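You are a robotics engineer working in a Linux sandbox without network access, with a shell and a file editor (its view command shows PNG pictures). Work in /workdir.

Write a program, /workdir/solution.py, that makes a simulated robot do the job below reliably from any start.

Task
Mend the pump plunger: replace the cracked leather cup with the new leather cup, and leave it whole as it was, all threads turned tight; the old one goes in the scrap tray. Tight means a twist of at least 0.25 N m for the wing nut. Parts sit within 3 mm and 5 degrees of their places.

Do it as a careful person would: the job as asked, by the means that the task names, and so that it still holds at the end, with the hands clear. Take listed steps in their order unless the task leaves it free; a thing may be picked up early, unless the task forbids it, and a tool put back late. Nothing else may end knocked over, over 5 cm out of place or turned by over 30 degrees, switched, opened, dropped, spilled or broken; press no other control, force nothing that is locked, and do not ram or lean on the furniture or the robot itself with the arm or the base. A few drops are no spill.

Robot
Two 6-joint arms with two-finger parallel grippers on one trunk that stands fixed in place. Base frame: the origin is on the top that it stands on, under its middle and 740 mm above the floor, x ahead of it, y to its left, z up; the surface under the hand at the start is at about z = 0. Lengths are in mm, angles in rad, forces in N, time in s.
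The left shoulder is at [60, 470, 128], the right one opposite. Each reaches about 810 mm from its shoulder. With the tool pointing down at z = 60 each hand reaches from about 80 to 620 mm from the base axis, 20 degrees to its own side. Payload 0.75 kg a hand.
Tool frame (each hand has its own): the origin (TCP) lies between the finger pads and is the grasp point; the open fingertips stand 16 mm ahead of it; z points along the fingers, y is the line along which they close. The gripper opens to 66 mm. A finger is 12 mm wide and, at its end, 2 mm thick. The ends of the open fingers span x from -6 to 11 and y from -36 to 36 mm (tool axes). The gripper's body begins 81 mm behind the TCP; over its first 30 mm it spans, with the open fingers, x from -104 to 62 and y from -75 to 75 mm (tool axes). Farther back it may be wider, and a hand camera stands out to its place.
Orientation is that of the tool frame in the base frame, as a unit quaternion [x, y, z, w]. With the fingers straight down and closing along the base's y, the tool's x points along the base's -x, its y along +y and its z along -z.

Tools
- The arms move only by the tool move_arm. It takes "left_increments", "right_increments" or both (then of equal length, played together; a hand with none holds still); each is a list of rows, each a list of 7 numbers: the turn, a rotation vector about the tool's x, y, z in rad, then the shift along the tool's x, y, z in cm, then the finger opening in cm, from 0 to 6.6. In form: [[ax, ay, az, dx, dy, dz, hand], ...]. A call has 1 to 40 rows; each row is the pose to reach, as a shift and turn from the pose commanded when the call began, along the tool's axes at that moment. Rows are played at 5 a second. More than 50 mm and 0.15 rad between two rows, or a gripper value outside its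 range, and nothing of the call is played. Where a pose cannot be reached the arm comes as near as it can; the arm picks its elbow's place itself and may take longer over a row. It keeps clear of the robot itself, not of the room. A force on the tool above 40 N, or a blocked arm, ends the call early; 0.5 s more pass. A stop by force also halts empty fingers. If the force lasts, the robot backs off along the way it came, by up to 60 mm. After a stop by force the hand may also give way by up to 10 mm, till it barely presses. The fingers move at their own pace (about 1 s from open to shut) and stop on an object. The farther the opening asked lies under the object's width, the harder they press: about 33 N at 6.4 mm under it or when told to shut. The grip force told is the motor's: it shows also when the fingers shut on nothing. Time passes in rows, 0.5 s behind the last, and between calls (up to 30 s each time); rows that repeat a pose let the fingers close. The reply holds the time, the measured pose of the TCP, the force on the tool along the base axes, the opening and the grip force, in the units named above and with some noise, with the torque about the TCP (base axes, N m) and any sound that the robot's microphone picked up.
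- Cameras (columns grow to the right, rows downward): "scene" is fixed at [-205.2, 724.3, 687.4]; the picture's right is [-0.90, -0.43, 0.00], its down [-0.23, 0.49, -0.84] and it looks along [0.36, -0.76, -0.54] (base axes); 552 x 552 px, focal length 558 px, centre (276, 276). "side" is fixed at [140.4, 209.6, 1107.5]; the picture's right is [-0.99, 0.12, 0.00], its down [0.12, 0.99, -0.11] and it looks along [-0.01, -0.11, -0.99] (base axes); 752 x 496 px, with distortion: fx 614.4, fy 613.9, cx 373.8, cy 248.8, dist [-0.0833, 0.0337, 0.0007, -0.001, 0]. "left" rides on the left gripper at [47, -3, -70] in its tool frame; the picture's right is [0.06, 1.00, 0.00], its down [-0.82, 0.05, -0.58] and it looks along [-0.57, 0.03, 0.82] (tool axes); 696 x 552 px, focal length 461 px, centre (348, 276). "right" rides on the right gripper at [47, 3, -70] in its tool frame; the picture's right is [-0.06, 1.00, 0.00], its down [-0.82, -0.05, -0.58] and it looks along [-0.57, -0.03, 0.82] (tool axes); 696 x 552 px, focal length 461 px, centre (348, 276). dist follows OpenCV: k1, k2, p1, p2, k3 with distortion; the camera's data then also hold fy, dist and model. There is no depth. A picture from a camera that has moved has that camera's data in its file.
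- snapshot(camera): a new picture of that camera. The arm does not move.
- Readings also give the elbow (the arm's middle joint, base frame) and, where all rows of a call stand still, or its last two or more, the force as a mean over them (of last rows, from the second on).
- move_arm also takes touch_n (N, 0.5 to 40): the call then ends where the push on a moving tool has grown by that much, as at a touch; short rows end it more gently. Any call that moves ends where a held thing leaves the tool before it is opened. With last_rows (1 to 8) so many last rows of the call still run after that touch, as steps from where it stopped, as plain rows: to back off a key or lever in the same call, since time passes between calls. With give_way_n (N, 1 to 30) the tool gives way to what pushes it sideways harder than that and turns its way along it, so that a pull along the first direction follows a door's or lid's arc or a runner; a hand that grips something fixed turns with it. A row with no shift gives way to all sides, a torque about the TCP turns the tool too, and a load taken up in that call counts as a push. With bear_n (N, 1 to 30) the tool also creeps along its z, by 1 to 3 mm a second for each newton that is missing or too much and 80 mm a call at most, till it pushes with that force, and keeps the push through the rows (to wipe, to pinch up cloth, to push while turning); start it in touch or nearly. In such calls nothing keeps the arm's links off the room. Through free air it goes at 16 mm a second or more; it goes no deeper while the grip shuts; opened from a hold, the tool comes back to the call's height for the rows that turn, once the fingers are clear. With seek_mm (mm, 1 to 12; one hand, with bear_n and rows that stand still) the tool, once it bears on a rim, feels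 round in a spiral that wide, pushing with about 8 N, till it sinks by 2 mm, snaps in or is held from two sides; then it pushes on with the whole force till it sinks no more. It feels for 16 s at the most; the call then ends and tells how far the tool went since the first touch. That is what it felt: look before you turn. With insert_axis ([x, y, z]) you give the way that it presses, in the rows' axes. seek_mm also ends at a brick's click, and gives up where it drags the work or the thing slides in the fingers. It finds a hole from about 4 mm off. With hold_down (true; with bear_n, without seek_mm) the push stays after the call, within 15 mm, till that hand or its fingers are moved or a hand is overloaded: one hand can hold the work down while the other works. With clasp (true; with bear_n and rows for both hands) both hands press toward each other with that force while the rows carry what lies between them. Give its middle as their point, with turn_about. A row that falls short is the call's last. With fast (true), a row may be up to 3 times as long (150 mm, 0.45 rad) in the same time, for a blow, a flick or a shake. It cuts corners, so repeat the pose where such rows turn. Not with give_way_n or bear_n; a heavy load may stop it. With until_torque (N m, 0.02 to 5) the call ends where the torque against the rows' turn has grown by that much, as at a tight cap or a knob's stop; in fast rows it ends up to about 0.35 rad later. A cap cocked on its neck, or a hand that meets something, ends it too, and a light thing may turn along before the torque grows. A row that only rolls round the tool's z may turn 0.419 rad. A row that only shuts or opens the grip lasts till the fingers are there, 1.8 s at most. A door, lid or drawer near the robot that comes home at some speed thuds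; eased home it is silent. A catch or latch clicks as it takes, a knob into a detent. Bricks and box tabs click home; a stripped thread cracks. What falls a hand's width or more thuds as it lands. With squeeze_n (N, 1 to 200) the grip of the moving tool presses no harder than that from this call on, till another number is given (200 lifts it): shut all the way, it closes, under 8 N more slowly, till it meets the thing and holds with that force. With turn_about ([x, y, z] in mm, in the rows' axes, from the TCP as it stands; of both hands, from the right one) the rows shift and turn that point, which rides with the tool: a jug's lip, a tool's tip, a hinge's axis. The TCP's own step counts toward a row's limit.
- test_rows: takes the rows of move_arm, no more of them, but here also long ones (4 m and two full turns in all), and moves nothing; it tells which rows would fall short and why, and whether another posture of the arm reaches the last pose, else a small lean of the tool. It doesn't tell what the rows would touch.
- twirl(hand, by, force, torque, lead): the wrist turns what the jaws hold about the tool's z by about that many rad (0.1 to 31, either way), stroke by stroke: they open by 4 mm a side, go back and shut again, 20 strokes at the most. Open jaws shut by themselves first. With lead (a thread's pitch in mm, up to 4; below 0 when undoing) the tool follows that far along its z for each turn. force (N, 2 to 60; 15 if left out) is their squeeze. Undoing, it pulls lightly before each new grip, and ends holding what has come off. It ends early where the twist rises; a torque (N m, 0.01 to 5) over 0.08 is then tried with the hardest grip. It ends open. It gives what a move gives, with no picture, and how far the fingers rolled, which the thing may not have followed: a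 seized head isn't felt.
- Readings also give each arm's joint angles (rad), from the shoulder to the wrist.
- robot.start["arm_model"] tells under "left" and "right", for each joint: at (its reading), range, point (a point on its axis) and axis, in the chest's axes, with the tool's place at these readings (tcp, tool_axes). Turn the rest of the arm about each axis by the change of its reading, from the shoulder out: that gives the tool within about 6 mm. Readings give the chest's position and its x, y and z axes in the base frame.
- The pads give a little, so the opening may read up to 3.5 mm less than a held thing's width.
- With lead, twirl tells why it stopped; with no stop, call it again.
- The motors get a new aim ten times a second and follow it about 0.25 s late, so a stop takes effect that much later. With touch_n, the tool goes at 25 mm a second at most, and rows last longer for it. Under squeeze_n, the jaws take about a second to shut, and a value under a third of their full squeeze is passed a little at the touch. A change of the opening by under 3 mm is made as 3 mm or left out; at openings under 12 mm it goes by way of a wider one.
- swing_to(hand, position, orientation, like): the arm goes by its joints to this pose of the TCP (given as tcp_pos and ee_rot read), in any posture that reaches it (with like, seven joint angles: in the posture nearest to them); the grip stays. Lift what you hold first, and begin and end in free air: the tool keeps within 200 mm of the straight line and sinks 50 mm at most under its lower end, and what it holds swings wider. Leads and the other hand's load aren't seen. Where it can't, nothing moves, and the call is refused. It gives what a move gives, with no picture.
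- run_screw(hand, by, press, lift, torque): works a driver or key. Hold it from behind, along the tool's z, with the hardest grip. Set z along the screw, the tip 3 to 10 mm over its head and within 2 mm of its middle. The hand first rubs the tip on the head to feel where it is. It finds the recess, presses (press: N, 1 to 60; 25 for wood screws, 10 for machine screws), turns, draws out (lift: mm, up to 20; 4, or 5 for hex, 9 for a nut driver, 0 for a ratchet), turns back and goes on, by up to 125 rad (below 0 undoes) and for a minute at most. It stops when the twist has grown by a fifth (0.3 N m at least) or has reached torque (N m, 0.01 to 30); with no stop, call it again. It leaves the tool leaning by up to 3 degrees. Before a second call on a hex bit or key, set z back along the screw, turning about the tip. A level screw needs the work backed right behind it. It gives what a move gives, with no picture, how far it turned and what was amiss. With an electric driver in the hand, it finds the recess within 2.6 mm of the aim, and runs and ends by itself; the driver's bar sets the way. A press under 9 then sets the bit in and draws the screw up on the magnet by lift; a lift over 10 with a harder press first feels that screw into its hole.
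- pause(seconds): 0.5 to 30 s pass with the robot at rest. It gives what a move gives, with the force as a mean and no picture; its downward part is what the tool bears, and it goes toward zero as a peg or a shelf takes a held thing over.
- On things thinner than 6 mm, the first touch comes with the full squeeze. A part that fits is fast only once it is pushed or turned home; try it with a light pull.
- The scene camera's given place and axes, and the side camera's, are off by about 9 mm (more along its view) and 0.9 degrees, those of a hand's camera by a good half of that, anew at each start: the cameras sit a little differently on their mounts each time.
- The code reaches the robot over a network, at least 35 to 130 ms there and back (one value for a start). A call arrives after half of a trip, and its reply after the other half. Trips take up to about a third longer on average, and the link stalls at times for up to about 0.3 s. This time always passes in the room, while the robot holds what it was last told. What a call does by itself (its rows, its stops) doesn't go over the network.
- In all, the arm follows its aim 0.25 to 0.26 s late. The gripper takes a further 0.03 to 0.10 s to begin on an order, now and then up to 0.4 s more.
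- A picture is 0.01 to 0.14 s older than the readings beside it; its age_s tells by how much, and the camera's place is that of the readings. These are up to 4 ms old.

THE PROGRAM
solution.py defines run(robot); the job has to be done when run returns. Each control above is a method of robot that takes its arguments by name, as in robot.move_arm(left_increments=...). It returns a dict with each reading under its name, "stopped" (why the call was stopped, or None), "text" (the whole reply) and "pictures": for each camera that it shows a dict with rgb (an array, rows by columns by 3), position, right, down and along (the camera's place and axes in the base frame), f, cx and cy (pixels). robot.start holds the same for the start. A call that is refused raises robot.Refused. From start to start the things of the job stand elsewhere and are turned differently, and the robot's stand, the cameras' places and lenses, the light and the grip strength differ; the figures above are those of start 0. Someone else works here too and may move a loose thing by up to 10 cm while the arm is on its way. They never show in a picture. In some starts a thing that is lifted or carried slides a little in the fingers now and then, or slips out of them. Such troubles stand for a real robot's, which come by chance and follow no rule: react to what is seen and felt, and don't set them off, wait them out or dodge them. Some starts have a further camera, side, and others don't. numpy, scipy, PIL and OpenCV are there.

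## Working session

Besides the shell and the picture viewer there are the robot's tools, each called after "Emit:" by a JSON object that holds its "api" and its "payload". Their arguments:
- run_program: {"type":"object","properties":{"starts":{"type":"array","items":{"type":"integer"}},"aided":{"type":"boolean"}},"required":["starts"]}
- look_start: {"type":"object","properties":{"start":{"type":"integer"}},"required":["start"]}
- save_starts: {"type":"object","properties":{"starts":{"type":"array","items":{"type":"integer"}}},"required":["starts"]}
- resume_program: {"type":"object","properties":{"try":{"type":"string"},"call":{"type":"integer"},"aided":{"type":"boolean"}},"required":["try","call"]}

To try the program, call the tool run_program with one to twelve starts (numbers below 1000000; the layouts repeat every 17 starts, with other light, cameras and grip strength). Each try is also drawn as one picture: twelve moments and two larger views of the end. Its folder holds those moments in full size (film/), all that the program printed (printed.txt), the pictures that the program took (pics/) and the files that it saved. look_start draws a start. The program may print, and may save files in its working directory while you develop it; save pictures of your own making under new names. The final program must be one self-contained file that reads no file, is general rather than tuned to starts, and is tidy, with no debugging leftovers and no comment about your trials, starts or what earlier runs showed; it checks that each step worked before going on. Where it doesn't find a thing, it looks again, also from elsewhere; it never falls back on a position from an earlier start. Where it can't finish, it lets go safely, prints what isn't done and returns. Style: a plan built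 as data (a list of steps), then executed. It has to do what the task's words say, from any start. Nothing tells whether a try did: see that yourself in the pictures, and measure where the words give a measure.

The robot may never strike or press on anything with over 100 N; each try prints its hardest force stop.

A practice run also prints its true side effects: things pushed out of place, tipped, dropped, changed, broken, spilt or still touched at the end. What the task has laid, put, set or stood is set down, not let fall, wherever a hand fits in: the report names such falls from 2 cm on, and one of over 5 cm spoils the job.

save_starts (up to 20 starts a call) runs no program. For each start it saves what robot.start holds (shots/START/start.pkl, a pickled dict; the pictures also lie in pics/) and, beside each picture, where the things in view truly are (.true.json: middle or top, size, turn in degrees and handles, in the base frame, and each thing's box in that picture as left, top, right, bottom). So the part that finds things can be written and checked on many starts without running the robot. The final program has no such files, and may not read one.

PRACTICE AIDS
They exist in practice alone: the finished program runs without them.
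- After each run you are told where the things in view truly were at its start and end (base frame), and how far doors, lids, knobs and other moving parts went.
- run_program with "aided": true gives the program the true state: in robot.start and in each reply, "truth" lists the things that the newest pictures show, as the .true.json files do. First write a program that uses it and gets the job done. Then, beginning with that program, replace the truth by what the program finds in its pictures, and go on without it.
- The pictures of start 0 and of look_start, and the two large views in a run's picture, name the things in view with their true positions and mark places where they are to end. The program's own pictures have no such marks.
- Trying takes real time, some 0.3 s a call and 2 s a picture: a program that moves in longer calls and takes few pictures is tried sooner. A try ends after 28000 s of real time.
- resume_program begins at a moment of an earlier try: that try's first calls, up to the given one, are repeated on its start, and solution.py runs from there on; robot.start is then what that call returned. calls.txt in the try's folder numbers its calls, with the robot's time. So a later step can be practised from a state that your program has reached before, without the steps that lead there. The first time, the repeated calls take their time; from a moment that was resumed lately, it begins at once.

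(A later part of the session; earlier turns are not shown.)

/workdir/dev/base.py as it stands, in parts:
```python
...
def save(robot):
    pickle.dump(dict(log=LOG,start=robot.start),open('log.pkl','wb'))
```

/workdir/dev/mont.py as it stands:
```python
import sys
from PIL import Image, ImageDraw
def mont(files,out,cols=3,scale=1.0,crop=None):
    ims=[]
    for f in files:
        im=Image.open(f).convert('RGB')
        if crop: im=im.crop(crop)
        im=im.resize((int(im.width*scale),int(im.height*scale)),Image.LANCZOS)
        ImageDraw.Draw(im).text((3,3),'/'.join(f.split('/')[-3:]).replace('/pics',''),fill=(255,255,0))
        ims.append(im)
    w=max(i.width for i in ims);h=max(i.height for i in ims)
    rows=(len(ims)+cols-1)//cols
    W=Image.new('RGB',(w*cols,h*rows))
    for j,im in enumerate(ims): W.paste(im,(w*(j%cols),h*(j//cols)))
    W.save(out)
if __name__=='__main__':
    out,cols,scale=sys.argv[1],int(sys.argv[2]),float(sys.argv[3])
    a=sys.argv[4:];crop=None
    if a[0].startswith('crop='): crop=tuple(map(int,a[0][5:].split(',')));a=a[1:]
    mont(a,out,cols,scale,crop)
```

Emit:
{"api": "run_program", "payload": {"starts": [0,8], "aided": true}}

```text
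start 0: the program ran to its end; ended at 97 s after 121 calls; force stops 0; side effects: none; picture: runs/003_start0/film.png
truly, at the start (base frame, mm): new leather cup middle [84.0, 110.0, 9.0], turned 133.0 degrees; follower plate middle [184.0, 42.0, 130.0], turned 135.0 degrees; spacer collar middle [184.0, 42.0, 144.0], turned 135.0 degrees; wing nut middle [184.0, 42.0, 163.0], turned 135.0 degrees; cracked leather cup middle [184.0, 42.0, 113.0], turned 135.0 degrees; scrap top [294.0, -137.0, 4.0], turned 121.0 degrees; scrap tray middle [294.0, -137.0, 14.0], turned 121.0 degrees; pump grease tin middle [240.0, -325.0, 35.0], turned 155.0 degrees; pipe paste tin middle [71.0, -212.0, 25.0], turned 155.0 degrees
truly, at the end (base frame, mm): new leather cup middle [84.0, 110.0, 9.0], turned 133.0 degrees; follower plate middle [184.0, 42.0, 130.0], turned 135.0 degrees; spacer collar middle [184.0, 42.0, 144.0], turned 135.0 degrees; wing nut middle [184.0, 42.0, 163.0], turned 135.0 degrees; cracked leather cup middle [184.0, 42.0, 113.0], turned 135.0 degrees; scrap top [294.0, -137.0, 4.0], turned 121.0 degrees; scrap tray middle [294.0, -137.0, 14.0], turned 121.0 degrees; pump grease tin middle [240.0, -325.0, 35.0], turned 155.0 degrees; pipe paste tin middle [71.0, -212.0, 25.0], turned 155.0 degrees; leaflet middle [-187.0, -62.0, 133.0], turned 138.0 degrees
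step 0 0.1 [181.6  43.2 206.6] [1.4, -4.4, 0.0] [1.292, 0.291, 0.0, 1.251, 0.003, 1.595, 1.288]
step 0 -0.1 [181.5  43.2 206.7] [0.6, -3.4, 0.2] [1.292, 0.291, 0.0, 1.251, 0.003, 1.595, 1.288]
step 0 -0.1 [181.5  43.2 206.8] [-0.5, -0.4, -1.4] [1.292, 0.291, 0.0, 1.251, 0.003, 1.595, 1.288]
step 0 -0.1 [181.9  43.3 207. ] [-0.9, 0.1, -1.5] [1.292, 0.291, 0.0, 1.251, 0.003, 1.595, 1.288]
step 0 -0.1 [182.3  43.4 207.2] [0.2, 0.5, -1.7] [1.29, 0.291, 0.0, 1.251, 0.003, 1.595, 1.286]
step 0 -0.1 [183.9  43.8 207.4] [-1.6, 3.4, -3.6] [1.286, 0.291, 0.0, 1.251, 0.003, 1.595, 1.283]
step 1 0.1 [184.   43.8 207.6] [-0.1, -2.0, -0.8] [1.286, 0.29, 0.0, 1.25, 0.003, 1.595, 1.281]
step 1 0.1 [184.   43.8 207.6] [1.0, -5.9, 1.5] [1.286, 0.29, 0.0, 1.25, 0.003, 1.595, 1.281]
step 1 0.1 [184.9  44.5 206.8] [1.7, -8.8, 1.9] [1.285, 0.29, 0.0, 1.253, 0.003, 1.595, 1.279]
step 1 0.1 [184.8  44.6 206.8] [2.9, -8.7, 1.5] [1.285, 0.29, 0.0, 1.255, 0.003, 1.595, 1.279]
step 1 0.1 [184.4  45.5 205.5] [1.9, -9.9, 2.0] [1.283, 0.288, 0.0, 1.262, 0.003, 1.592, 1.281]
step 1 -0.1 [184.3  45.9 205.6] [2.6, -8.5, 1.8] [1.283, 0.286, 0.0, 1.264, 0.003, 1.59, 1.279]
step 1 -0.1 [184.3  45.9 205.7] [1.1, -1.1, -2.0] [1.283, 0.286, 0.0, 1.264, 0.005, 1.59, 1.279]
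step 1 -0.1 [184.3  45.9 206. ] [-0.2, 3.1, -4.0] [1.283, 0.284, 0.0, 1.264, 0.005, 1.592, 1.279]
step 1 -0.1 [184.7  45.8 207.3] [-1.7, 3.8, -3.3] [1.283, 0.284, 0.0, 1.26, 0.003, 1.593, 1.279]
step 1 -0.1 [184.8  45.3 209.6] [-1.1, 4.9, -3.5] [1.285, 0.284, 0.0, 1.251, 0.003, 1.599, 1.279]
step 2 0.1 [184.7  45.2 209.8] [-1.1, 5.1, -2.2] [1.285, 0.284, 0.0, 1.25, 0.002, 1.6, 1.279]
step 2 0.1 [184.7  45.1 209.9] [-0.5, 3.7, -0.9] [1.285, 0.286, 0.0, 1.25, 0.002, 1.6, 1.279]
step 2 0.1 [185.1  44.2 210.1] [0.3, -0.6, 1.0] [1.285, 0.286, 0.0, 1.25, 0.002, 1.595, 1.281]
step 2 0.1 [185.1  44.2 210.1] [-0.2, -0.6, 0.8] [1.285, 0.286, 0.0, 1.25, 0.002, 1.595, 1.281]
step 2 0.1 [184.8  43.6 209.9] [1.8, -1.6, 1.6] [1.285, 0.286, 0.0, 1.25, 0.002, 1.592, 1.281]
step 2 -0.1 [184.7  43.6 209.8] [0.2, -0.7, 1.4] [1.285, 0.286, 0.0, 1.251, 0.002, 1.59, 1.281]
step 2 -0.1 [184.4  43.5 209.7] [0.7, -0.2, 0.3] [1.286, 0.286, 0.0, 1.251, 0.002, 1.59, 1.281]
step 2 -0.1 [184.4  43.5 209.7] [0.0, 0.5, 0.8] [1.286, 0.286, 0.0, 1.251, 0.002, 1.59, 1.281]
step 2 -0.1 [184.3  44.4 209.5] [-1.1, 3.7, -1.8] [1.286, 0.286, 0.0, 1.251, 0.002, 1.595, 1.281]
step 2 -0.1 [184.   45.  209.8] [-1.4, 3.7, -3.6] [1.286, 0.286, 0.0, 1.25, 0.002, 1.6, 1.281]

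start 8: the program ran to its end; ended at 106 s after 121 calls; force stops 0; side effects: none; picture: runs/003_start8/film.png
truly, at the start (base frame, mm): new leather cup middle [341.0, 15.0, 9.0], turned 102.0 degrees; follower plate middle [255.0, -99.0, 130.0], turned 135.0 degrees; spacer collar middle [255.0, -99.0, 144.0], turned 135.0 degrees; wing nut middle [255.0, -99.0, 163.0], turned 135.0 degrees; cracked leather cup middle [255.0, -99.0, 113.0], turned 135.0 degrees; scrap top [440.0, -185.0, 4.0], turned 151.0 degrees; pump grease tin middle [311.0, -467.0, 35.0], turned 155.0 degrees; pipe paste tin middle [141.0, -354.0, 25.0], turned 155.0 degrees; scrap tray middle [440.0, -185.0, 14.0], turned 151.0 degrees
truly, at the end (base frame, mm): new leather cup middle [341.0, 15.0, 9.0], turned 102.0 degrees; follower plate middle [255.0, -99.0, 130.0], turned 135.0 degrees; spacer collar middle [255.0, -99.0, 144.0], turned 135.0 degrees; wing nut middle [255.0, -99.0, 163.0], turned 135.0 degrees; cracked leather cup middle [255.0, -99.0, 113.0], turned 135.0 degrees; scrap top [440.0, -185.0, 4.0], turned 151.0 degrees; scrap tray middle [440.0, -185.0, 14.0], turned 151.0 degrees; pipe paste tin middle [141.0, -354.0, 25.0], turned 155.0 degrees; leaflet middle [-119.0, -141.0, 133.0], turned 135.0 degrees; pump grease tin middle [311.0, -467.0, 35.0], turned 155.0 degrees
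005, 1.55, 1.091]
step 0 0.1 [249.7 -98.5 199. ] [2.8, 3.7, 2.6] [1.096, 0.208, 0.0, 1.398, 0.003, 1.55, 1.093]
step 0 -0.1 [249.6 -98.5 198.9] [1.7, 3.5, 2.0] [1.096, 0.208, 0.0, 1.4, 0.003, 1.55, 1.093]
step 0 -0.1 [249.6 -98.6 198.9] [0.9, 3.1, 0.9] [1.096, 0.208, 0.0, 1.4, 0.003, 1.55, 1.093]
step 0 -0.1 [249.6 -98.6 198.8] [0.0, 1.6, 0.5] [1.096, 0.208, 0.0, 1.4, 0.003, 1.55, 1.091]
step 0 -0.1 [250.6 -99.2 198.8] [-1.5, -1.0, -2.1] [1.094, 0.208, 0.0, 1.4, 0.003, 1.55, 1.089]
step 0 -0.1 [250.6 -99.2 198.8] [0.6, 2.6, 0.7] [1.094, 0.208, 0.0, 1.4, 0.003, 1.55, 1.089]
step 1 0.1 [250.7 -99.2 198.9] [-1.7, -4.2, -2.8] [1.094, 0.208, 0.0, 1.4, 0.003, 1.55, 1.089]
step 1 0.1 [251.2 -98.7 200.2] [-3.2, -6.9, -4.0] [1.094, 0.208, 0.0, 1.395, 0.003, 1.55, 1.089]
step 1 0.1 [251.2 -98.6 200.3] [-2.1, -4.9, -1.2] [1.094, 0.208, 0.0, 1.395, 0.003, 1.55, 1.089]
step 1 0.1 [251.6 -97.8 199.9] [-3.3, -6.1, -3.4] [1.094, 0.209, 0.0, 1.393, 0.003, 1.55, 1.089]
step 1 0.1 [252.2 -96.7 199.5] [-3.1, -6.2, -2.6] [1.094, 0.215, 0.0, 1.388, 0.003, 1.55, 1.089]
step 1 -0.1 [252.2 -96.6 199.5] [-0.6, -0.4, 0.0] [1.094, 0.215, 0.0, 1.388, 0.003, 1.55, 1.089]
step 1 -0.1 [252.2 -96.6 199.5] [0.2, 0.4, 1.0] [1.094, 0.215, 0.0, 1.388, 0.003, 1.55, 1.089]
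step 1 -0.1 [252.2 -96.6 199.4] [0.4, 1.2, 0.9] [1.094, 0.215, 0.0, 1.388, 0.003, 1.55, 1.089]
step 1 -0.1 [252.2 -96.8 199.2] [1.8, 4.9, 2.9] [1.094, 0.215, 0.0, 1.388, 0.003, 1.55, 1.089]
step 1 -0.1 [251.5 -97.9 197.6] [2.7, 6.1, 2.2] [1.094, 0.215, 0.0, 1.395, 0.003, 1.55, 1.089]
step 2 0.1 [251.7 -98.  197.5] [2.1, 3.8, 1.6] [1.094, 0.215, 0.0, 1.395, 0.003, 1.55, 1.089]
step 2 0.1 [252.  -97.9 196.8] [1.4, 4.6, 2.1] [1.093, 0.215, 0.0, 1.396, 0.003, 1.546, 1.087]
step 2 0.1 [251.5 -98.3 195. ] [2.5, 5.5, 2.6] [1.093, 0.215, 0.0, 1.403, 0.003, 1.541, 1.087]
step 2 0.1 [251.6 -98.1 194.9] [2.0, 4.3, 2.2] [1.093, 0.215, 0.0, 1.403, 0.003, 1.539, 1.087]
step 2 0.1 [251.6 -98.6 192.9] [2.9, 5.9, 2.3] [1.093, 0.213, 0.0, 1.41, 0.003, 1.534, 1.087]
step 2 -0.1 [251.6 -98.7 192.9] [2.6, 3.0, 0.5] [1.093, 0.213, 0.0, 1.412, 0.003, 1.534, 1.087]
step 2 -0.1 [251.5 -98.9 192.9] [-1.3, -2.2, -3.3] [1.093, 0.213, 0.0, 1.41, 0.003, 1.536, 1.087]
step 2 -0.1 [251.5 -98.9 193.1] [0.0, 1.7, -0.9] [1.093, 0.213, 0.0, 1.41, 0.003, 1.536, 1.087]
step 2 -0.1 [251.2 -99.4 193.3] [-1.1, -3.3, -2.7] [1.093, 0.213, 0.0, 1.41, 0.003, 1.539, 1.087]
step 2 -0.1 [251.2 -99.4 193.5] [-0.5, -1.5, -3.5] [1.093, 0.213, 0.0, 1.408, 0.003, 1.541, 1.087]
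```

```bash
cd /workdir; ls runs/003_start8 ; f=$(ls runs/003_start8/pics/*_right.png | sed -n '2,25p'); python3 dev/mont.py v/a.png 6 0.4 $f
```

```text
calls.txt
film
film.png
log.pkl
pics
printed.txt
solution.py
```

View /workdir/v/a.png

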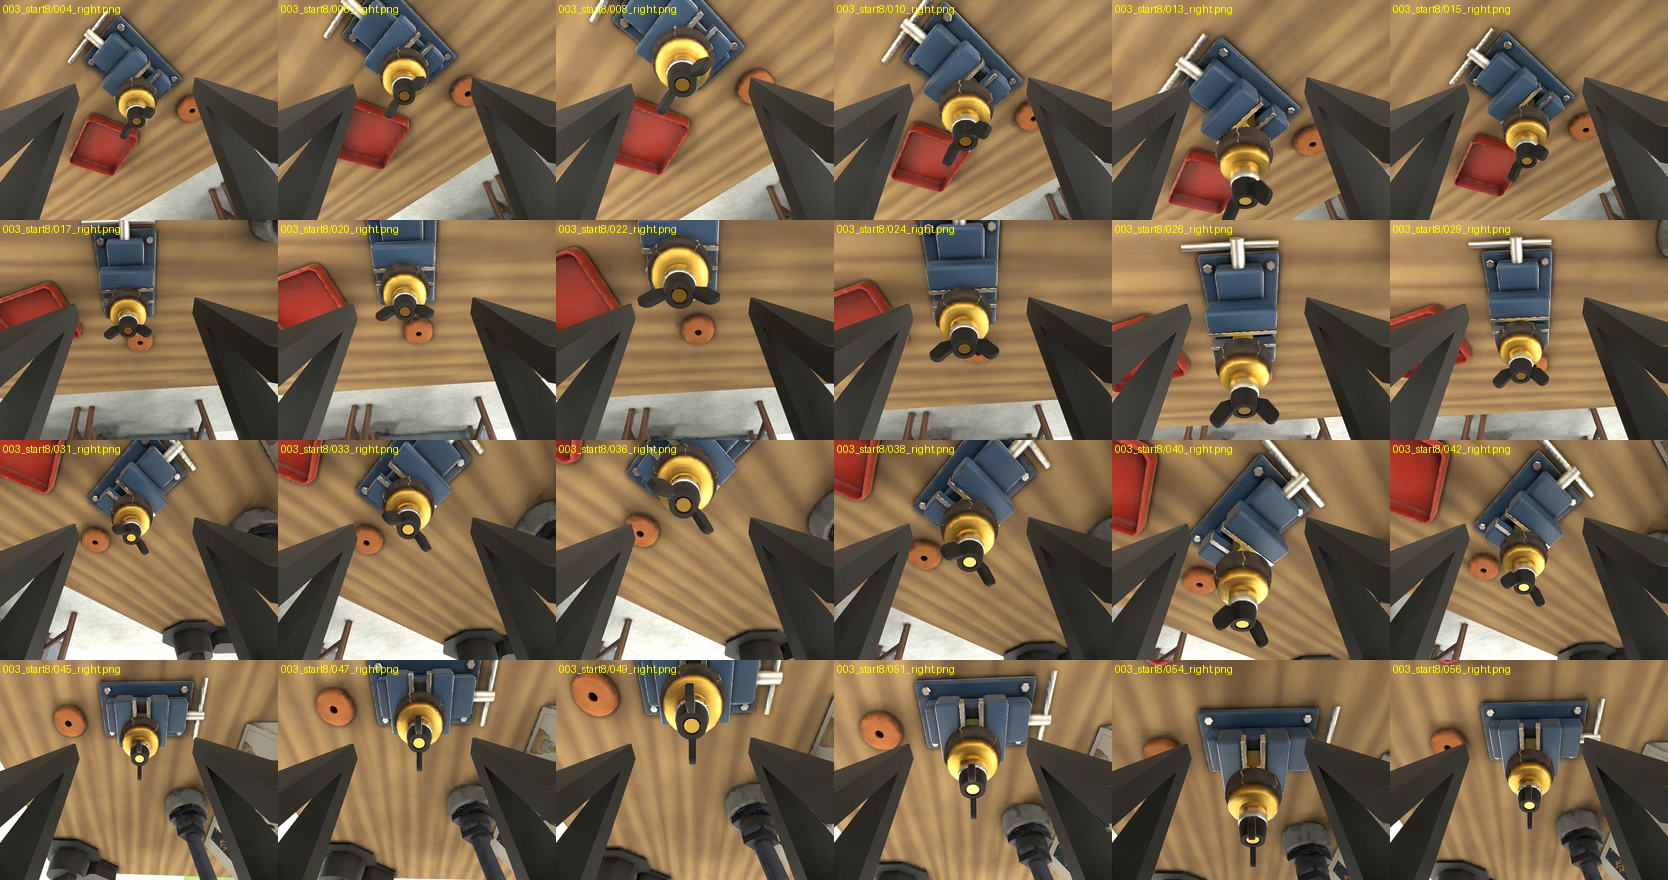

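```bash
cd /workdir; cat > dev/ba.py <<'E'
import pickle, sys, numpy as np, cv2
from scipy.spatial.transform import Rotation as Rot
from scipy.optimize import least_squares
from scipy.sparse import lil_matrix
from scipy import ndimage as ndi
np.set_printoptions(precision=2, suppress=True, linewidth=200)
D=pickle.load(open(sys.argv[1]+'/log.pkl','rb')); L=[e for e in D['log'] if e['tag']!='grip']
th={t['name']:t for t in D['start']['truth']}
c=np.array(th['wing nut']['centre']); cup=np.array(th['new leather cup']['centre'])
def camR(p): 
    R=np.array([p['right'],p['down'],p['along']]).T
    u,s,vt=np.linalg.svd(R); return u@vt
Rs=np.array([camR(e['pic']) for e in L]); Ts=np.array([e['pic']['position'] for e in L]); f=461.4; cc=np.array([347.5,275.5])
def proj(R,T,X):
    x=(X-T)@R; return cc+f*x[...,:2]/x[...,2:]
# finger mask
st=np.array([e['pic']['rgb'] for e in L]).astype(float).mean(3)
fm=ndi.binary_dilation(np.percentile(st,90,axis=0)<85,iterations=6)
sift=cv2.SIFT_create(contrastThreshold=0.012,edgeThreshold=8)
K=[];De=[]
for e in L:
    g=cv2.cvtColor(e['pic']['rgb'],cv2.COLOR_RGB2GRAY)
    k,d=sift.detectAndCompute(g,(~fm).astype(np.uint8))
    K.append(np.array([x.pt for x in k])-0.25); De.append(np.sqrt(d/d.sum(1,keepdims=True)))
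par={}
def find(a):
    while par.setdefault(a,a)!=a: a=par[a]
    return a
bf=cv2.BFMatcher()
Km=np.array([[f,0,cc[0]],[0,f,cc[1]],[0,0,1]])
for i in range(len(L)):
    for j in range(i+1,len(L)):
        m=[a for a,b in bf.knnMatch(De[i],De[j],k=2) if a.distance<0.7*b.distance]
        if len(m)<10: continue
        a=K[i][[x.queryIdx for x in m]]; b=K[j][[x.trainIdx for x in m]]
        E,inl=cv2.findEssentialMat(a,b,Km,cv2.RANSAC,0.999,0.8)
        if inl is None or inl.sum()<10: continue
        for x,o in zip(m,inl.ravel()):
            if o: par[find((i,x.queryIdx))]=find((j,x.trainIdx))
tr={}
for a in list(par): tr.setdefault(find(a),[]).append(a)
def tri(obs,Rs,Ts):
    A=np.zeros((3,3));b=np.zeros(3);ds=[]
    for i,uv in obs:
        d=Rs[i]@np.r_[(uv-cc)/f,1];d/=np.linalg.norm(d);M=np.eye(3)-np.outer(d,d);A+=M;b+=M@Ts[i];ds.append(d)
    ds=np.array(ds)
    return np.linalg.solve(A+1e-9*np.eye(3),b),np.degrees(np.arccos(np.clip((ds@ds.T).min(),-1,1)))
T=[]
for t in tr.values():
    if len({i for i,k in t})!=len(t) or len(t)<3: continue
    obs=[(i,K[i][k]) for i,k in t]; X,ang=tri(obs,Rs,Ts)
    if ang<6 or not -60<X[2]<200: continue
    if max(np.linalg.norm(proj(Rs[i],Ts[i],X)-uv) for i,uv in obs)>50: continue
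    T.append((X,obs))
print(len(T),'tracks',sum(len(o) for _,o in T))
# stud top and cup hole
def stud(e,R,Tc):
    im=e['pic']['rgb'].astype(float); uv=proj(R,Tc,np.array([c[0],c[1],168]))
    y=(im[...,0]-im[...,2]); lab,n=ndi.label((y>35)&(im[...,0]>60))
    best=None
    for k,s in enumerate(ndi.find_objects(lab)):
        m=lab==k+1; a=m.sum()
        if not 150<a<3000: continue
        ring=ndi.binary_dilation(m,iterations=5)&~ndi.binary_dilation(m,iterations=2)
        if np.percentile(im[ring].max(1),70)>75: continue
        v=np.median(y[m]); m2=ndi.binary_dilation(m,iterations=2)
        w=np.clip(y/v,0,1)*m2; cy,cx=ndi.center_of_mass(w)
        if np.hypot(cx-uv[0],cy-uv[1])<80: best=(np.array([cx,cy]),w.sum())
    return best
S=[(i,stud(e,Rs[i],Ts[i])) for i,e in enumerate(L)]
sobs=[(i,s[0]) for i,s in S if s is not None]
print('stud seen',len(sobs),'of',len(L))
T=[(np.array([c[0],c[1],168.]),sobs)]+T
pickle.dump(dict(T=T,Rs=Rs,Ts=Ts,S=S),open(sys.argv[1]+'/tracks.pkl','wb'))
ci=np.array([i for _,o in T for i,_ in o]); pi=np.array([k for k,(_,o) in enumerate(T) for _ in o]); uv=np.array([u for _,o in T for _,u in o])
n=len(L); m=len(T); w=np.where(pi==0,3.,1.)
def unpack(x):
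    P=x[:6*n].reshape(n,6); return Rot.from_rotvec(P[:,:3]).as_matrix()@Rs,Ts+P[:,3:],x[6*n:].reshape(m,3),P
def res(x):
    R,Tt,X,P=unpack(x); y=np.einsum('ni,nij->nj',X[pi]-Tt[ci],R[ci]); r=(cc+f*y[:,:2]/y[:,2:]-uv)*w[:,None]
    return np.r_[r.ravel(),(P[:,:3]/0.2).ravel(),(P[:,3:]/20).ravel()]
x=np.r_[np.zeros(6*n),np.array([X for X,_ in T]).ravel()]
import scipy.sparse as sp, scipy.sparse.linalg as spl
for it in range(25):
    r=res(x); no=len(ci); e=np.linalg.norm(r[:2*no].reshape(-1,2),axis=1); sc=max(0.6,20*0.6**it)
    ww=np.r_[np.repeat(1/np.sqrt(1+(e/w/sc)**2),2),np.ones(6*n)]
    rows=[];cols=[];vals=[]
    for k in range(6):
        d=np.zeros_like(x); h=1e-6 if k<3 else 1e-4; d[k:6*n:6]=h; J=(res(x+d)-r)/h
        rows+= [np.arange(2*no)]; cols+=[np.repeat(ci*6+k,2)]; vals+=[J[:2*no]]
        rr=2*no+(np.arange(n)*3+k if k<3 else 3*n+np.arange(n)*3+k-3); rows+=[rr]; cols+=[np.arange(n)*6+k]; vals+=[J[rr]]
    for k in range(3):
        d=np.zeros_like(x); d[6*n+k::3]=1e-4; J=(res(x+d)-r)/1e-4
        rows+= [np.arange(2*no)]; cols+=[np.repeat(6*n+pi*3+k,2)]; vals+=[J[:2*no]]
    J=sp.diags(ww)@sp.csr_matrix((np.concatenate(vals),(np.concatenate(rows),np.concatenate(cols))),shape=(len(r),len(x)))
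    H=(J.T@J).tocsc(); x=x-spl.spsolve(H+1e-6*sp.diags(H.diagonal()+1),J.T@(ww*r))
print('median px',np.median(e),'stud',np.median(e[pi==0])/3)
R,Tt,X,P=unpack(x)
# table plane
good=np.array([np.median(e[pi==k])<0.8 for k in range(m)])
Y=X[good&(abs(X[:,2])<40)]; rng=np.random.default_rng(0);best=0
for _ in range(3000):
    a=Y[rng.choice(len(Y),3,replace=False)]; nn=np.cross(a[1]-a[0],a[2]-a[0]); nn/=np.linalg.norm(nn)+1e-9
    inl=abs((Y-a[0])@nn)<1.5
    if inl.sum()>best: best=inl.sum();I=inl
Z=Y[I]; nn=np.linalg.svd(Z-Z.mean(0))[2][2]; nn*=np.sign(nn[2])
print('plane',best,len(Y),nn*57.3,'stud',X[0],'height',(X[0]-Z.mean(0))@nn)
pickle.dump(dict(R=R,T=Tt,X=X,good=good,n=nn,z0=Z.mean(0),Rs=Rs,Ts=Ts,ci=ci,pi=pi,uv=uv,e=e),open(sys.argv[1]+'/ba.pkl','wb'))
G=Rot.align_vectors([[0,0,1]],[nn])[0].as_matrix()
for i in range(n):
    print(i,L[i]['tag'],np.array(L[i]['read'][L[i]['side']+'_joint angles'])[[0,1,3,4,5,6]],'rot',Rot.from_matrix(G@R[i]@Rs[i].T).as_rotvec(degrees=True),'pos',G@(Tt[i]-X[0])+[c[0],c[1],(X[0]-Z.mean(0))@nn]-Ts[i],(ci==i).sum())
E
python3 dev/ba.py runs/003_start8
```

```text
223 tracks 997
stud seen 35 of 36
median px 0.3143832118317777 stud 0.03599100421553874
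plane 23 78 [ 0.52  4.79 57.1 ] stud [ 260.34 -104.94  165.5 ] height 137.0590575450736
0  [ 1.25  0.12  1.33 -0.01  1.71  1.24] rot [4.29 0.31 0.66] pos [ -3.94  -0.94 -34.23] 38
1  [ 1.16  0.16  1.34 -0.01  1.62  1.15] rot [ 4.37 -0.07  0.46] pos [ -6.74  -1.93 -31.64] 38
2  [1.09 0.21 1.38 0.   1.56 1.09] rot [ 4.55 -0.14  0.29] pos [ -7.23  -1.52 -28.63] 16
3  [1.2  0.15 1.48 0.   1.54 1.19] rot [4.37 0.42 0.25] pos [ -3.13   0.5  -29.28] 38
4  [1.28 0.11 1.63 0.   1.4  1.28] rot [4.13 1.03 0.18] pos [  2.24   2.17 -27.13] 21
5  [1.28 0.09 1.52 0.   1.54 1.28] rot [4.17 0.71 0.34] pos [  0.21   1.09 -31.6 ] 36
6  [ 1.15 -0.02  1.49  0.    1.67  0.36] rot [ 5.36 -0.23  1.85] pos [ -7.3   -5.87 -38.41] 19
7  [1.11 0.08 1.43 0.01 1.62 0.33] rot [ 5.   -0.92  2.65] pos [ -8.71  -6.66 -35.6 ] 13
8  [1.09 0.21 1.38 0.   1.55 0.3 ] rot [ 6.21 -1.73  3.11] pos [-10.76  -9.91 -30.89] 12
9  [1.11 0.07 1.59 0.   1.5  0.33] rot [ 4.55 -0.37 -0.19] pos [ -8.68   0.53 -32.93] 11
10  [ 1.16 -0.05  1.83 -0.01  1.36  0.38] rot [4.6  0.06 0.29] pos [ -4.93   3.75 -32.54] 22
11  [ 1.17 -0.07  1.71 -0.    1.51  0.38] rot [ 5.1  -0.38  0.66] pos [ -7.3    0.11 -36.04] 24
12  [ 1.   -0.01  1.46  0.01  1.68 -0.58] rot [ 5.74 -0.49  1.67] pos [ -8.21  -7.66 -39.81] 33
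13  [ 1.04  0.11  1.42  0.01  1.62 -0.53] rot [ 5.78 -0.14  1.47] pos [ -6.99  -7.75 -36.56] 23
14  [ 1.09  0.2   1.37 -0.01  1.56 -0.48] rot [ 5.78 -0.16  1.12] pos [ -6.56  -8.61 -33.55] 8
15  [ 1.03  0.09  1.56 -0.01  1.5  -0.54] rot [ 5.75 -0.35  1.18] pos [ -7.34  -5.96 -34.35] 27
16  [ 0.97 -0.03  1.8   0.01  1.37 -0.6 ] rot [ 5.86 -0.44  0.96] pos [ -6.64  -1.15 -35.24] 19
17  [ 0.96 -0.05  1.69  0.01  1.51 -0.6 ] rot [ 5.85 -0.51  1.3 ] pos [ -7.65  -3.1  -37.59] 18
18  [ 0.92  0.14  1.25 -0.    1.73 -1.44] rot [ 5.87 -0.66  1.88] pos [ -7.6   -9.11 -36.33] 77
19  [ 1.02  0.18  1.32 -0.    1.63 -1.34] rot [ 5.78 -0.37  1.63] pos [ -5.54  -9.36 -33.17] 65
20  [ 1.09  0.21  1.38 -0.    1.55 -1.27] rot [ 5.74 -0.17  1.48] pos [ -3.69  -8.6  -30.31] 45
21  [ 0.97  0.18  1.44 -0.    1.54 -1.38] rot [ 5.97 -0.35  1.36] pos [ -5.59  -6.42 -31.58] 75
22  [ 0.88  0.16  1.56  0.01  1.43 -1.48] rot [ 5.97 -0.52  1.13] pos [ -6.38  -3.45 -31.75] 39
23  [ 0.88  0.15  1.44  0.    1.56 -1.47] rot [ 5.98 -0.63  1.43] pos [ -7.29  -5.9  -33.51] 61
24  [ 1.09  0.18  1.4  -0.01  1.55 -1.27] rot [ 5.73 -0.27  1.55] pos [ -4.18  -8.82 -31.44] 41
25 roll [ 1.09  0.21  1.38 -0.01  1.55 -0.48] rot [ 5.8 -0.1  1.1] pos [ -6.74  -8.42 -33.76] 10
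26 roll [1.09 0.21 1.37 0.01 1.56 0.3 ] rot [ 4.78 -1.22  2.79] pos [ -9.45  -6.6  -31.09] 11
27 roll [1.09 0.21 1.38 0.   1.55 1.09] rot [ 4.51 -0.13  0.29] pos [ -7.17  -1.56 -28.94] 22
28 roll [1.09 0.21 1.38 0.   1.55 1.87] rot [4.   0.14 0.69] pos [ -4.99   0.17 -26.6 ] 4
29  [1.09 0.21 1.39 0.   1.55 1.09] rot [ 4.52 -0.14  0.26] pos [ -7.33  -1.37 -28.67] 25
30 back [ 1.08  0.21  1.37 -0.    1.56  1.08] rot [ 4.46 -0.15  0.34] pos [ -7.64  -1.59 -28.99] 19
31 back [1.09 0.2  1.4  0.01 1.55 1.09] rot [ 4.5  -0.1   0.36] pos [ -7.17  -0.93 -28.73] 27
32 back [1.09 0.21 1.37 0.   1.56 1.09] rot [ 4.51 -0.12  0.34] pos [ -7.14  -1.75 -28.74] 25
33 back [1.08 0.18 1.4  0.   1.55 1.08] rot [ 4.49 -0.16  0.31] pos [ -7.55  -1.32 -29.79] 17
34 back [ 1.09  0.21  1.37 -0.    1.56  1.09] rot [ 4.51 -0.18  0.31] pos [ -7.74  -1.6  -29.29] 24
35 back [1.09 0.21 1.4  0.01 1.55 1.08] rot [ 4.53 -0.09  0.33] pos [ -7.11  -1.09 -28.54] 29
```

```bash
cd /workdir; cat > dev/zoom.py <<'E'
import sys, pickle, numpy as np
from PIL import Image, ImageDraw
def zoom(rgb,box,s,grid=20):
    im=Image.fromarray(rgb).crop(box); im=im.resize((im.width*s,im.height*s),Image.BICUBIC); d=ImageDraw.Draw(im)
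    if grid:
      for x in range(-(-box[0]//grid)*grid,box[2],grid):
        X=(x-box[0]+.5)*s; d.line([X,0,X,6],fill=(255,255,0)); d.text((X+2,6),str(x),fill=(255,255,0))
      for y in range(-(-box[1]//grid)*grid,box[3],grid):
        Y=(y-box[1]+.5)*s; d.line([0,Y,6,Y],fill=(255,255,0)); d.text((8,Y-4),str(y),fill=(255,255,0))
        for x in range(-(-box[0]//grid)*grid,box[2],grid):
            X=(x-box[0]+.5)*s; d.ellipse([X-1,Y-1,X+1,Y+1],fill=(0,255,0))
    return im
def side(ims,out):
    W=Image.new('RGB',(sum(i.width for i in ims),max(i.height for i in ims)));x=0
    for i in ims: W.paste(i,(x,0));x+=i.width
    W.save(out)
E
python3 -c "
import sys; sys.path.insert(0,'dev')
from zoom import *
L=pickle.load(open('runs/003_start8/log.pkl','rb'))['log']
side([zoom(L[16]['pic']['rgb'],(180,0,540,520),2),zoom(L[22]['pic']['rgb'],(190,90,590,540),2)],'v/a.png')
"
```

```text
(no output)
```

View /workdir/v/a.png

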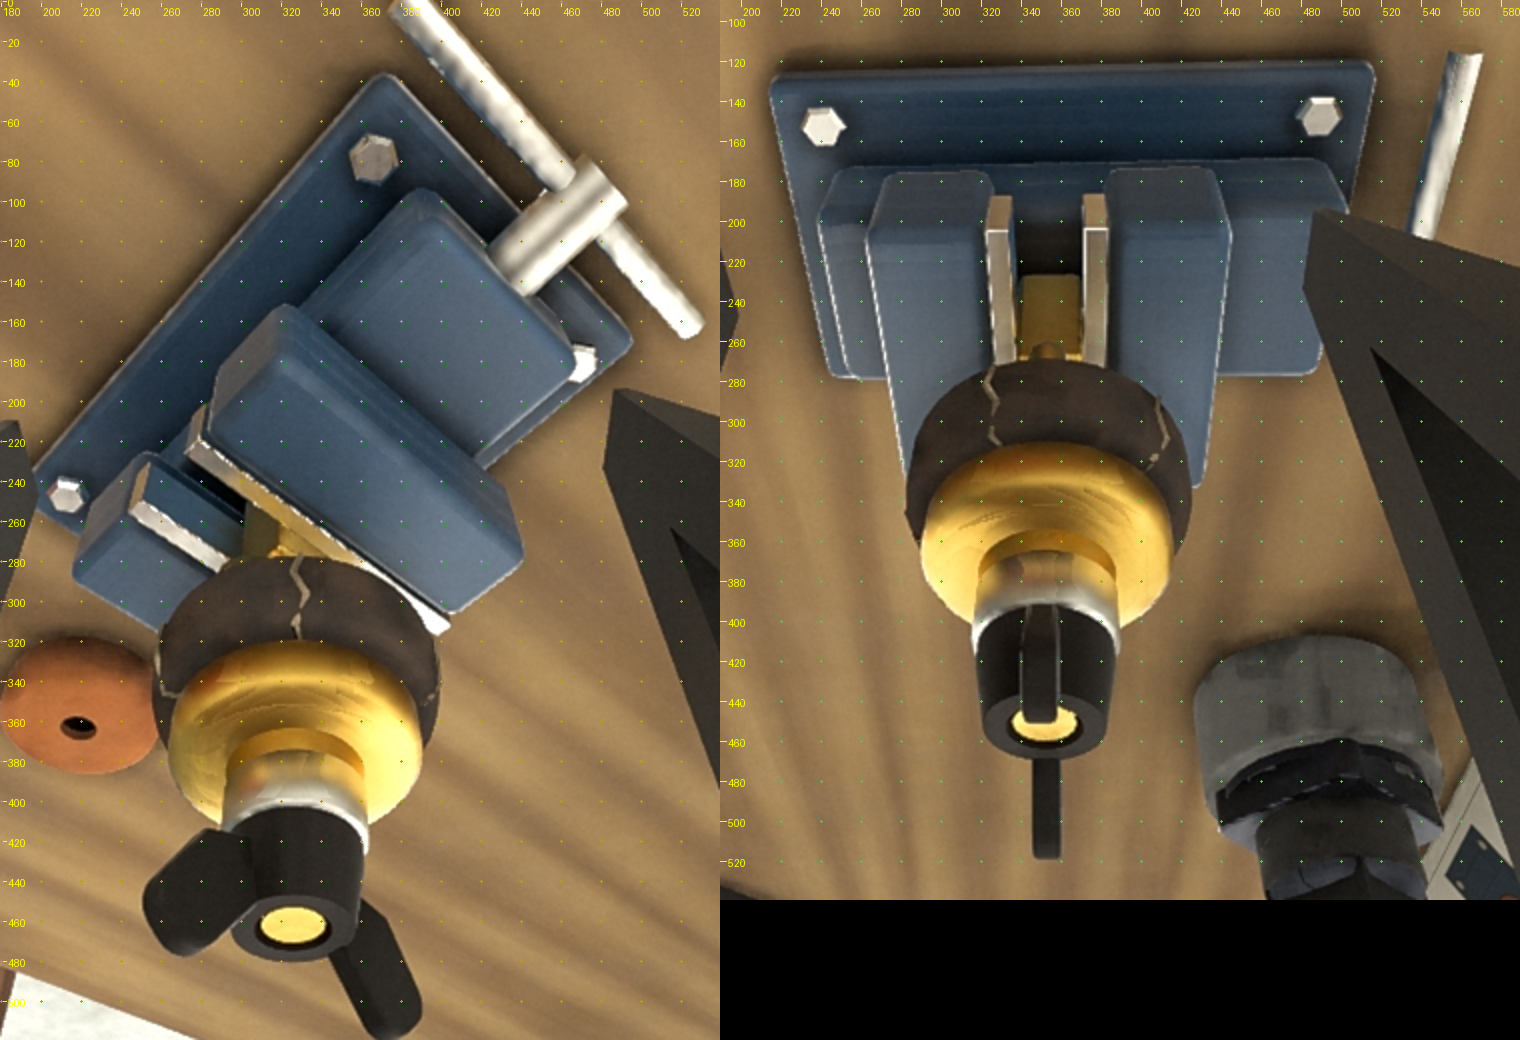

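```bash
cd /workdir; cat > /tmp/t3.py <<'E'
import pickle, numpy as np
np.set_printoptions(precision=1, suppress=True, linewidth=200)
B=pickle.load(open('runs/003_start8/ba.pkl','rb')); R,T=B['R'],B['T']; f=461.4; cc=np.array([347.5,275.5])
def tri(*obs):
    A=np.zeros((3,3));b=np.zeros(3)
    for i,uv in obs:
        d=R[i]@np.r_[(np.array(uv)-cc)/f,1];d/=np.linalg.norm(d);M=np.eye(3)-np.outer(d,d);A+=M;b+=M@T[i]
    return np.linalg.solve(A,b)
P=dict(boltA=((366,78),(490,147)),boltB=((212,247),(241,152)),baseA=((372,40),(516,124)),bodyA=((390,104),(503,196)),jawA_top_out=((320,172),(444,204)),
 jawplateA=((273,223),(371,204)),jawplateB=((252,251),(334,204)),stud=((326,461),(351,450)))
X={k:tri((16,a),(22,b)) for k,(a,b) in P.items()}
s=X['stud']; ex=X['boltA']-X['boltB']; print(np.linalg.norm(ex)); ex/=np.linalg.norm(ex)
ez=np.array([0,0,1.]); ez-=ex*(ez@ex); ez/=np.linalg.norm(ez); ey=np.cross(ez,ex); G=np.array([ex,ey,ez]); print(G*57.3)
for k,x in X.items(): print(k,G@(x-s)+[0,0,168])
Y=(B['X'][B['good']]-s)@G.T+[0,0,168]
import matplotlib; matplotlib.use('Agg'); import matplotlib.pyplot as plt
fig,ax=plt.subplots(1,3,figsize=(16,6))
for a,(i,j) in zip(ax,[(0,1),(0,2),(1,2)]): a.plot(Y[:,i],Y[:,j],'.'); a.set_aspect(1); a.set_xlim(-120,120); a.grid()
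ax[0].set_ylim(-120,120); plt.savefig('v/a.png')
E
python3 /tmp/t3.py
```

```text
121.79246193010418
[[-40.9 -40.1   0.2]
 [ 40.1 -40.9   0. ]
 [  0.1   0.1  57.3]]
boltA [67.3 41.9 31.1]
boltB [-54.4  41.9  31.1]
baseA [79.6 50.3 25.2]
bodyA [69.7 31.1 57.9]
jawA_top_out [37.9 39.8 82.8]
jawplateA [ 8.4 39.7 82.9]
jawplateB [-6.8 39.4 84.3]
stud [  0.   0. 168.]Traceback (most recent call last):
  File "/tmp/t3.py", line 16, in <module>
    import matplotlib; matplotlib.use('Agg'); import matplotlib.pyplot as plt
    ^^^^^^^^^^^^^^^^^
ModuleNotFoundError: No module named 'matplotlib'
```

```bash
cd /workdir; cat > dev/trk.py <<'E'
import pickle, sys, numpy as np, cv2
from scipy.spatial.transform import Rotation as Rot
from scipy.optimize import least_squares
from scipy import ndimage as ndi
np.set_printoptions(precision=2, suppress=True, linewidth=200)
F=461.4; CC=np.array([347.5,275.5])
def camR(p): 
    R=np.array([p['right'],p['down'],p['along']]).T
    u,s,vt=np.linalg.svd(R); return u@vt
def proj(R,T,X):
    x=(X-T)@R; return CC+F*x[...,:2]/np.maximum(x[...,2:],5)
_d=np.array([[np.cos(a)*np.cos(b),np.sin(a)*np.cos(b),np.sin(b)] for b in np.radians([0,30,60]) for a in np.radians([0,30,60,90])]+[[0,0,1]])
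def box(x0,x1,w,z0,z1,r):
    c=np.array([(x0+x1)/2,0,(z0+z1)/2]);h=np.array([(x1-x0)/2,w,(z1-z0)/2])
    return np.concatenate([c+(h-r+r*_d)*[a,b,e] for a in(-1,1) for b in(-1,1) for e in(-1,1)])
_a=np.linspace(0,2*np.pi,72,endpoint=False)
def lathe(*prof,at=(0,0,0)):
    return np.concatenate([np.c_[r*np.cos(_a),r*np.sin(_a),np.full(len(_a),z)] for r,z in prof])+at
def signals(rgb):
    im=rgb.astype(np.float32); r,g,b=im[...,0],im[...,1],im[...,2]; s=r+g+b+30
    S=dict(blue=np.clip((b-r)/s,-.2,.05)*4, brass=(r+g-2*b)/200, dark=-np.log(s), orange=(r-g)/s*6, light=np.log(s))
    return {k:cv2.GaussianBlur(v,(0,0),0.7) for k,v in S.items()}
def samples(R,T,solids,mask,gap=5.,pad=3.):
    """solids: list of (name, pts, signal) back to front"""
    H=[]
    for n,P,k in solids:
        uv=proj(R,T,P); i=cv2.convexHull(uv.astype(np.float32),returnPoints=False).ravel(); H.append((i,uv[i]))
    out=[]
    for si,((n,P,k),(i,h)) in enumerate(zip(solids,H)):
        if k is None: continue
        e=np.roll(h,-1,0)-h; l=np.linalg.norm(e,axis=1); cum=np.r_[0,np.cumsum(l)]
        if cum[-1]>6000: continue
        t=np.linspace(0,cum[-1],max(30,int(cum[-1]/gap)),endpoint=False); j=np.searchsorted(cum,t,'right')-1; w=(t-cum[j])/np.maximum(l[j],1e-9)
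        a,b=i[j],np.roll(i,-1)[j]
        za,zb=((P[a]-T)@R)[:,2],((P[b]-T)@R)[:,2]; w3=w*za/(w*za+(1-w)*zb)
        uv=h[j]+e[j]*w[:,None]; nn=np.c_[e[j,1],-e[j,0]]/np.maximum(l[j],1e-9)[:,None]
        nn*=np.sign(((uv-h.mean(0))*nn).sum(1))[:,None]
        ok=(uv>4).all(1)&(uv<np.array(mask.shape[::-1])-5).all(1)
        ok[ok]=~mask[uv[ok,1].astype(int),uv[ok,0].astype(int)]
        for sj,(_,g) in enumerate(H):
            if sj>si or (sj<si and solids[sj][2]==k):
                e2=np.roll(g,-1,0)-g; n2=np.c_[e2[:,1],-e2[:,0]]; n2/=np.linalg.norm(n2,axis=1)[:,None]+1e-9
                n2*=np.sign(((g-g.mean(0))*n2).sum(1))[:,None]
                ok&=(uv@n2.T-(g*n2).sum(1)).max(1)>pad
        out.append((si,a[ok],b[ok],w3[ok],uv[ok],nn[ok]))
    return out
def search(sig,uv,nn,rad,minv=0.04):
    t=np.arange(-rad-1,rad+1.01,.5); q=uv[:,None]+nn[:,None]*t[None,:,None]
    v=ndi.map_coordinates(sig,[q[...,1],q[...,0]],order=1,mode='nearest'); g=(v[:,:-2]-v[:,2:]); t=t[1:-1]
    k=np.clip(np.argmax(g*np.exp(-.5*(t/rad)**2),1),1,len(t)-2); i=np.arange(len(k))
    a,b,c=g[i,k-1],g[i,k],g[i,k+1]; d=t[k]+.5*np.clip(.5*(a-c)/np.minimum(a-2*b+c,-1e-6),-1,1)
    return uv+nn*d[:,None],b>minv
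def match(R,T,solids,S,mask,rad):
    M=[]
    for si,a,b,w,uv,nn in samples(R,T,solids,mask):
        if not len(a): continue
        q,ok=search(S[solids[si][2]],uv,nn,rad); M.append((si,a[ok],b[ok],w[ok],q[ok],nn[ok]))
    return M
def resid(R,T,solids,M):
    return np.concatenate([((proj(R,T,solids[si][1][a]*(1-w[:,None])+solids[si][1][b]*w[:,None])-q)*nn).sum(1) for si,a,b,w,q,nn in M])
def moved(R,T,x,piv=np.array([0,0,120.])):
    Q=Rot.from_rotvec(x[:3]/100).as_matrix(); return Q@R,Q@(T-piv)+piv+x[3:]
def track(R,T,solids,S,mask,rads=(20,12,8,5,3,3)):
    for rad in rads:
        M=match(R,T,solids,S,mask,rad)
        x=least_squares(lambda x:np.r_[resid(*moved(R,T,x),solids,M),x*.15],np.zeros(6),loss='cauchy',f_scale=rad/4,max_nfev=10).x
        R,T=moved(R,T,x)
    return R,T,M
def draw(rgb,R,T,solids,mask,s=2,M=None):
    im=cv2.resize(rgb,None,fx=s,fy=s,interpolation=cv2.INTER_CUBIC)
    for si,a,b,w,uv,nn in samples(R,T,solids,mask,gap=3):
        for u in uv: cv2.circle(im,tuple(np.round((u+.5)*s-.5).astype(int).tolist()),1,(0,255,0),-1)
    for si,a,b,w,uv,nn in M or []:
        for u in uv: cv2.circle(im,tuple(np.round((u+.5)*s-.5).astype(int).tolist()),1,(255,0,0),-1)
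    return im
E
cat > dev/fit1.py <<'E'
from trk import *
from PIL import Image
P0=dict(b0=-72,b1=90,bw=56,bh=10,br=3,c0=-60,c1=78,cw=34,ch=45,cr=4,j0=13,j1=42,k0=-42,jw=44,jz0=42,jz1=75,jr=4,
 cup_r2=28,cup_z2=116,cup_r3=25,pl_z=131,pl_z0=124,pl_r2=22,pl_z2=133,nut_r=10,nut_z=168,st_r=6,st_z=168)
def model(p):
    g=type('o',(),p)
    return [('base',box(g.b0,g.b1,g.bw,0,g.bh,g.br),'blue'),('body',box(g.c0,g.c1,g.cw,5,g.ch,g.cr),'blue'),
     ('j1',box(g.j0,g.j1,g.jw,g.jz0,g.jz1,g.jr),'blue'),('j2',box(g.k0,-g.j0,g.jw,g.jz0,g.jz1,g.jr),'blue'),
     ('steel',box(-14,14,45,50,77,.1),None),('screw',box(75,110,8,20,38,.1),None),('bar',box(92,108,62,24,34,.1),None),
     ('cup',lathe((29,104),(g.cup_r2,g.cup_z2),(g.cup_r3,122)),'dark'),
     ('plate',lathe((24,g.pl_z0),(24,g.pl_z),(g.pl_r2,g.pl_z2)),'brass'),
     ('collar',lathe((13,138),(13,150)),None),
     ('hub',lathe((12,150),(g.nut_r,g.nut_z)),'dark'),
     ('w1',box(-2.5,2.5,9,152,176,1)+[0,19,0],None),('w2',box(-2.5,2.5,9,152,176,1)+[0,-19,0],None),
     ('stud',lathe((g.st_r,g.st_z)),'brass')]
def load(run):
    D=pickle.load(open(run+'/log.pkl','rb')); L=[e for e in D['log'] if e['tag']!='grip']
    th={t['name']:t for t in D['start']['truth']}
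    c=np.array(th['wing nut']['centre'])*[1,1,0]; G=Rot.from_euler('z',th['cracked leather cup']['yaw']+90,degrees=True).as_matrix()
    st=np.array([e['pic']['rgb'] for e in L]).astype(float).mean(3)
    fm=ndi.binary_dilation(ndi.binary_opening(np.percentile(st,90,axis=0)<85,iterations=3),iterations=6)
    S=pickle.load(open(run+'/tracks.pkl','rb'))['S']
    for e,(i,s) in zip(L,S):
        R=G.T@camR(e['pic']); T=G.T@(e['pic']['position']-c); e['R0'],e['T0']=R,T; e['mask']=fm; e['G'],e['c']=G,c
        e['cup']=G.T@(np.array(th['new leather cup']['centre'])*[1,1,0]-c)
        if s is not None:
            d=R@np.r_[(s[0]-CC)/F,1]; T=np.array([0,0,168.])-d*(168-T[2])/d[2]
        e['R'],e['T']=R,T
    return L
if __name__=='__main__':
    L=load('../runs/003_start8')[:29]+load('../runs/003_start0')[:29]
    p=dict(P0); keys=list(p)
    for it in range(9):
        sol=model(p); rad=[20,12,8,6,4,3,3,2,2][it]
        HH=np.zeros((len(keys),)*2); bb=np.zeros(len(keys)); tot=[]
        sols=[model({**p,k:p[k]+.01}) for k in keys]
        for e in L:
            S=signals(e['pic']['rgb'])
            e['R'],e['T'],M=track(e['R'],e['T'],sol,S,e['mask'],(rad*1.5,rad,rad))
            r=resid(e['R'],e['T'],sol,M); w=1/np.sqrt(1+(r/(rad/4))**2); tot+=list(abs(r)); e['M']=M
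            Jp=np.array([(resid(*moved(e['R'],e['T'],np.eye(6)[k]*.01),sol,M)-r)/.01 for k in range(6)]).T*w[:,None]
            Js=np.array([(resid(e['R'],e['T'],s,M)-r)/.01 for s in sols]).T*w[:,None]
            Js-=Jp@np.linalg.lstsq(Jp,Js,rcond=None)[0]; HH+=Js.T@Js; bb+=Js.T@(r*w)
        dx=-np.linalg.solve(HH+np.eye(len(keys))*10,bb)
        for k,d in zip(keys,dx): p[k]+=d
        print(it,np.median(tot),np.mean(np.array(tot)<1))
    print({k:round(float(v),1) for k,v in p.items()})
    pickle.dump((p,[(e['R'],e['T']) for e in L]),open('fit1.pkl','wb'))
    Image.fromarray(np.hstack([draw(L[i]['pic']['rgb'],L[i]['R'],L[i]['T'],model(p),L[i]['mask'],M=L[i]['M'])[:,360:1100] for i in (16,22)])).save('../v/a.png')
E
python3 dev/ba.py runs/003_start0 | head -4; cd dev; time python3 fit1.py
```

```text
426 tracks 2334
stud seen 36 of 36
median px 0.23844896429448736 stud 0.03397552114937625
plane 63 277 [27.68 50.03  3.76] stud [186.95  41.43 159.38] height 264.6858049684108
0 1.932066146325383 0.2978688389698017
1 0.6199724324606745 0.6684769392883196
2 0.38053631350121764 0.7941032342371774
3 0.343801215086565 0.8249299719887955
4 0.32188962900778373 0.8575114440282979
5 0.3105587869852976 0.8800671422576584
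6 0.3059144911981179 0.8820814099874108
7 0.29657464857153004 0.9054363497582902
8 0.2937779799128356 0.905655570652174
{'b0': -76.0, 'b1': 86.1, 'bw': 50.9, 'bh': 6.1, 'br': 5.2, 'c0': -60.5, 'c1': 75.8, 'cw': 29.3, 'ch': 40.8, 'cr': 6.9, 'j0': 13.2, 'j1': 40.6, 'k0': -40.5, 'jw': 40.4, 'jz0': 40.1, 'jz1': 72.6, 'jr': 5.1, 'cup_r2': 28.9, 'cup_z2': 115.0, 'cup_r3': 25.0, 'pl_z': 128.3, 'pl_z0': 123.0, 'pl_r2': 22.5, 'pl_z2': 131.4, 'nut_r': 10.4, 'nut_z': 161.8, 'st_r': 5.2, 'st_z': 163.5}
real	0m26.295s
user	0m27.023s
sys	0m0.287s
```

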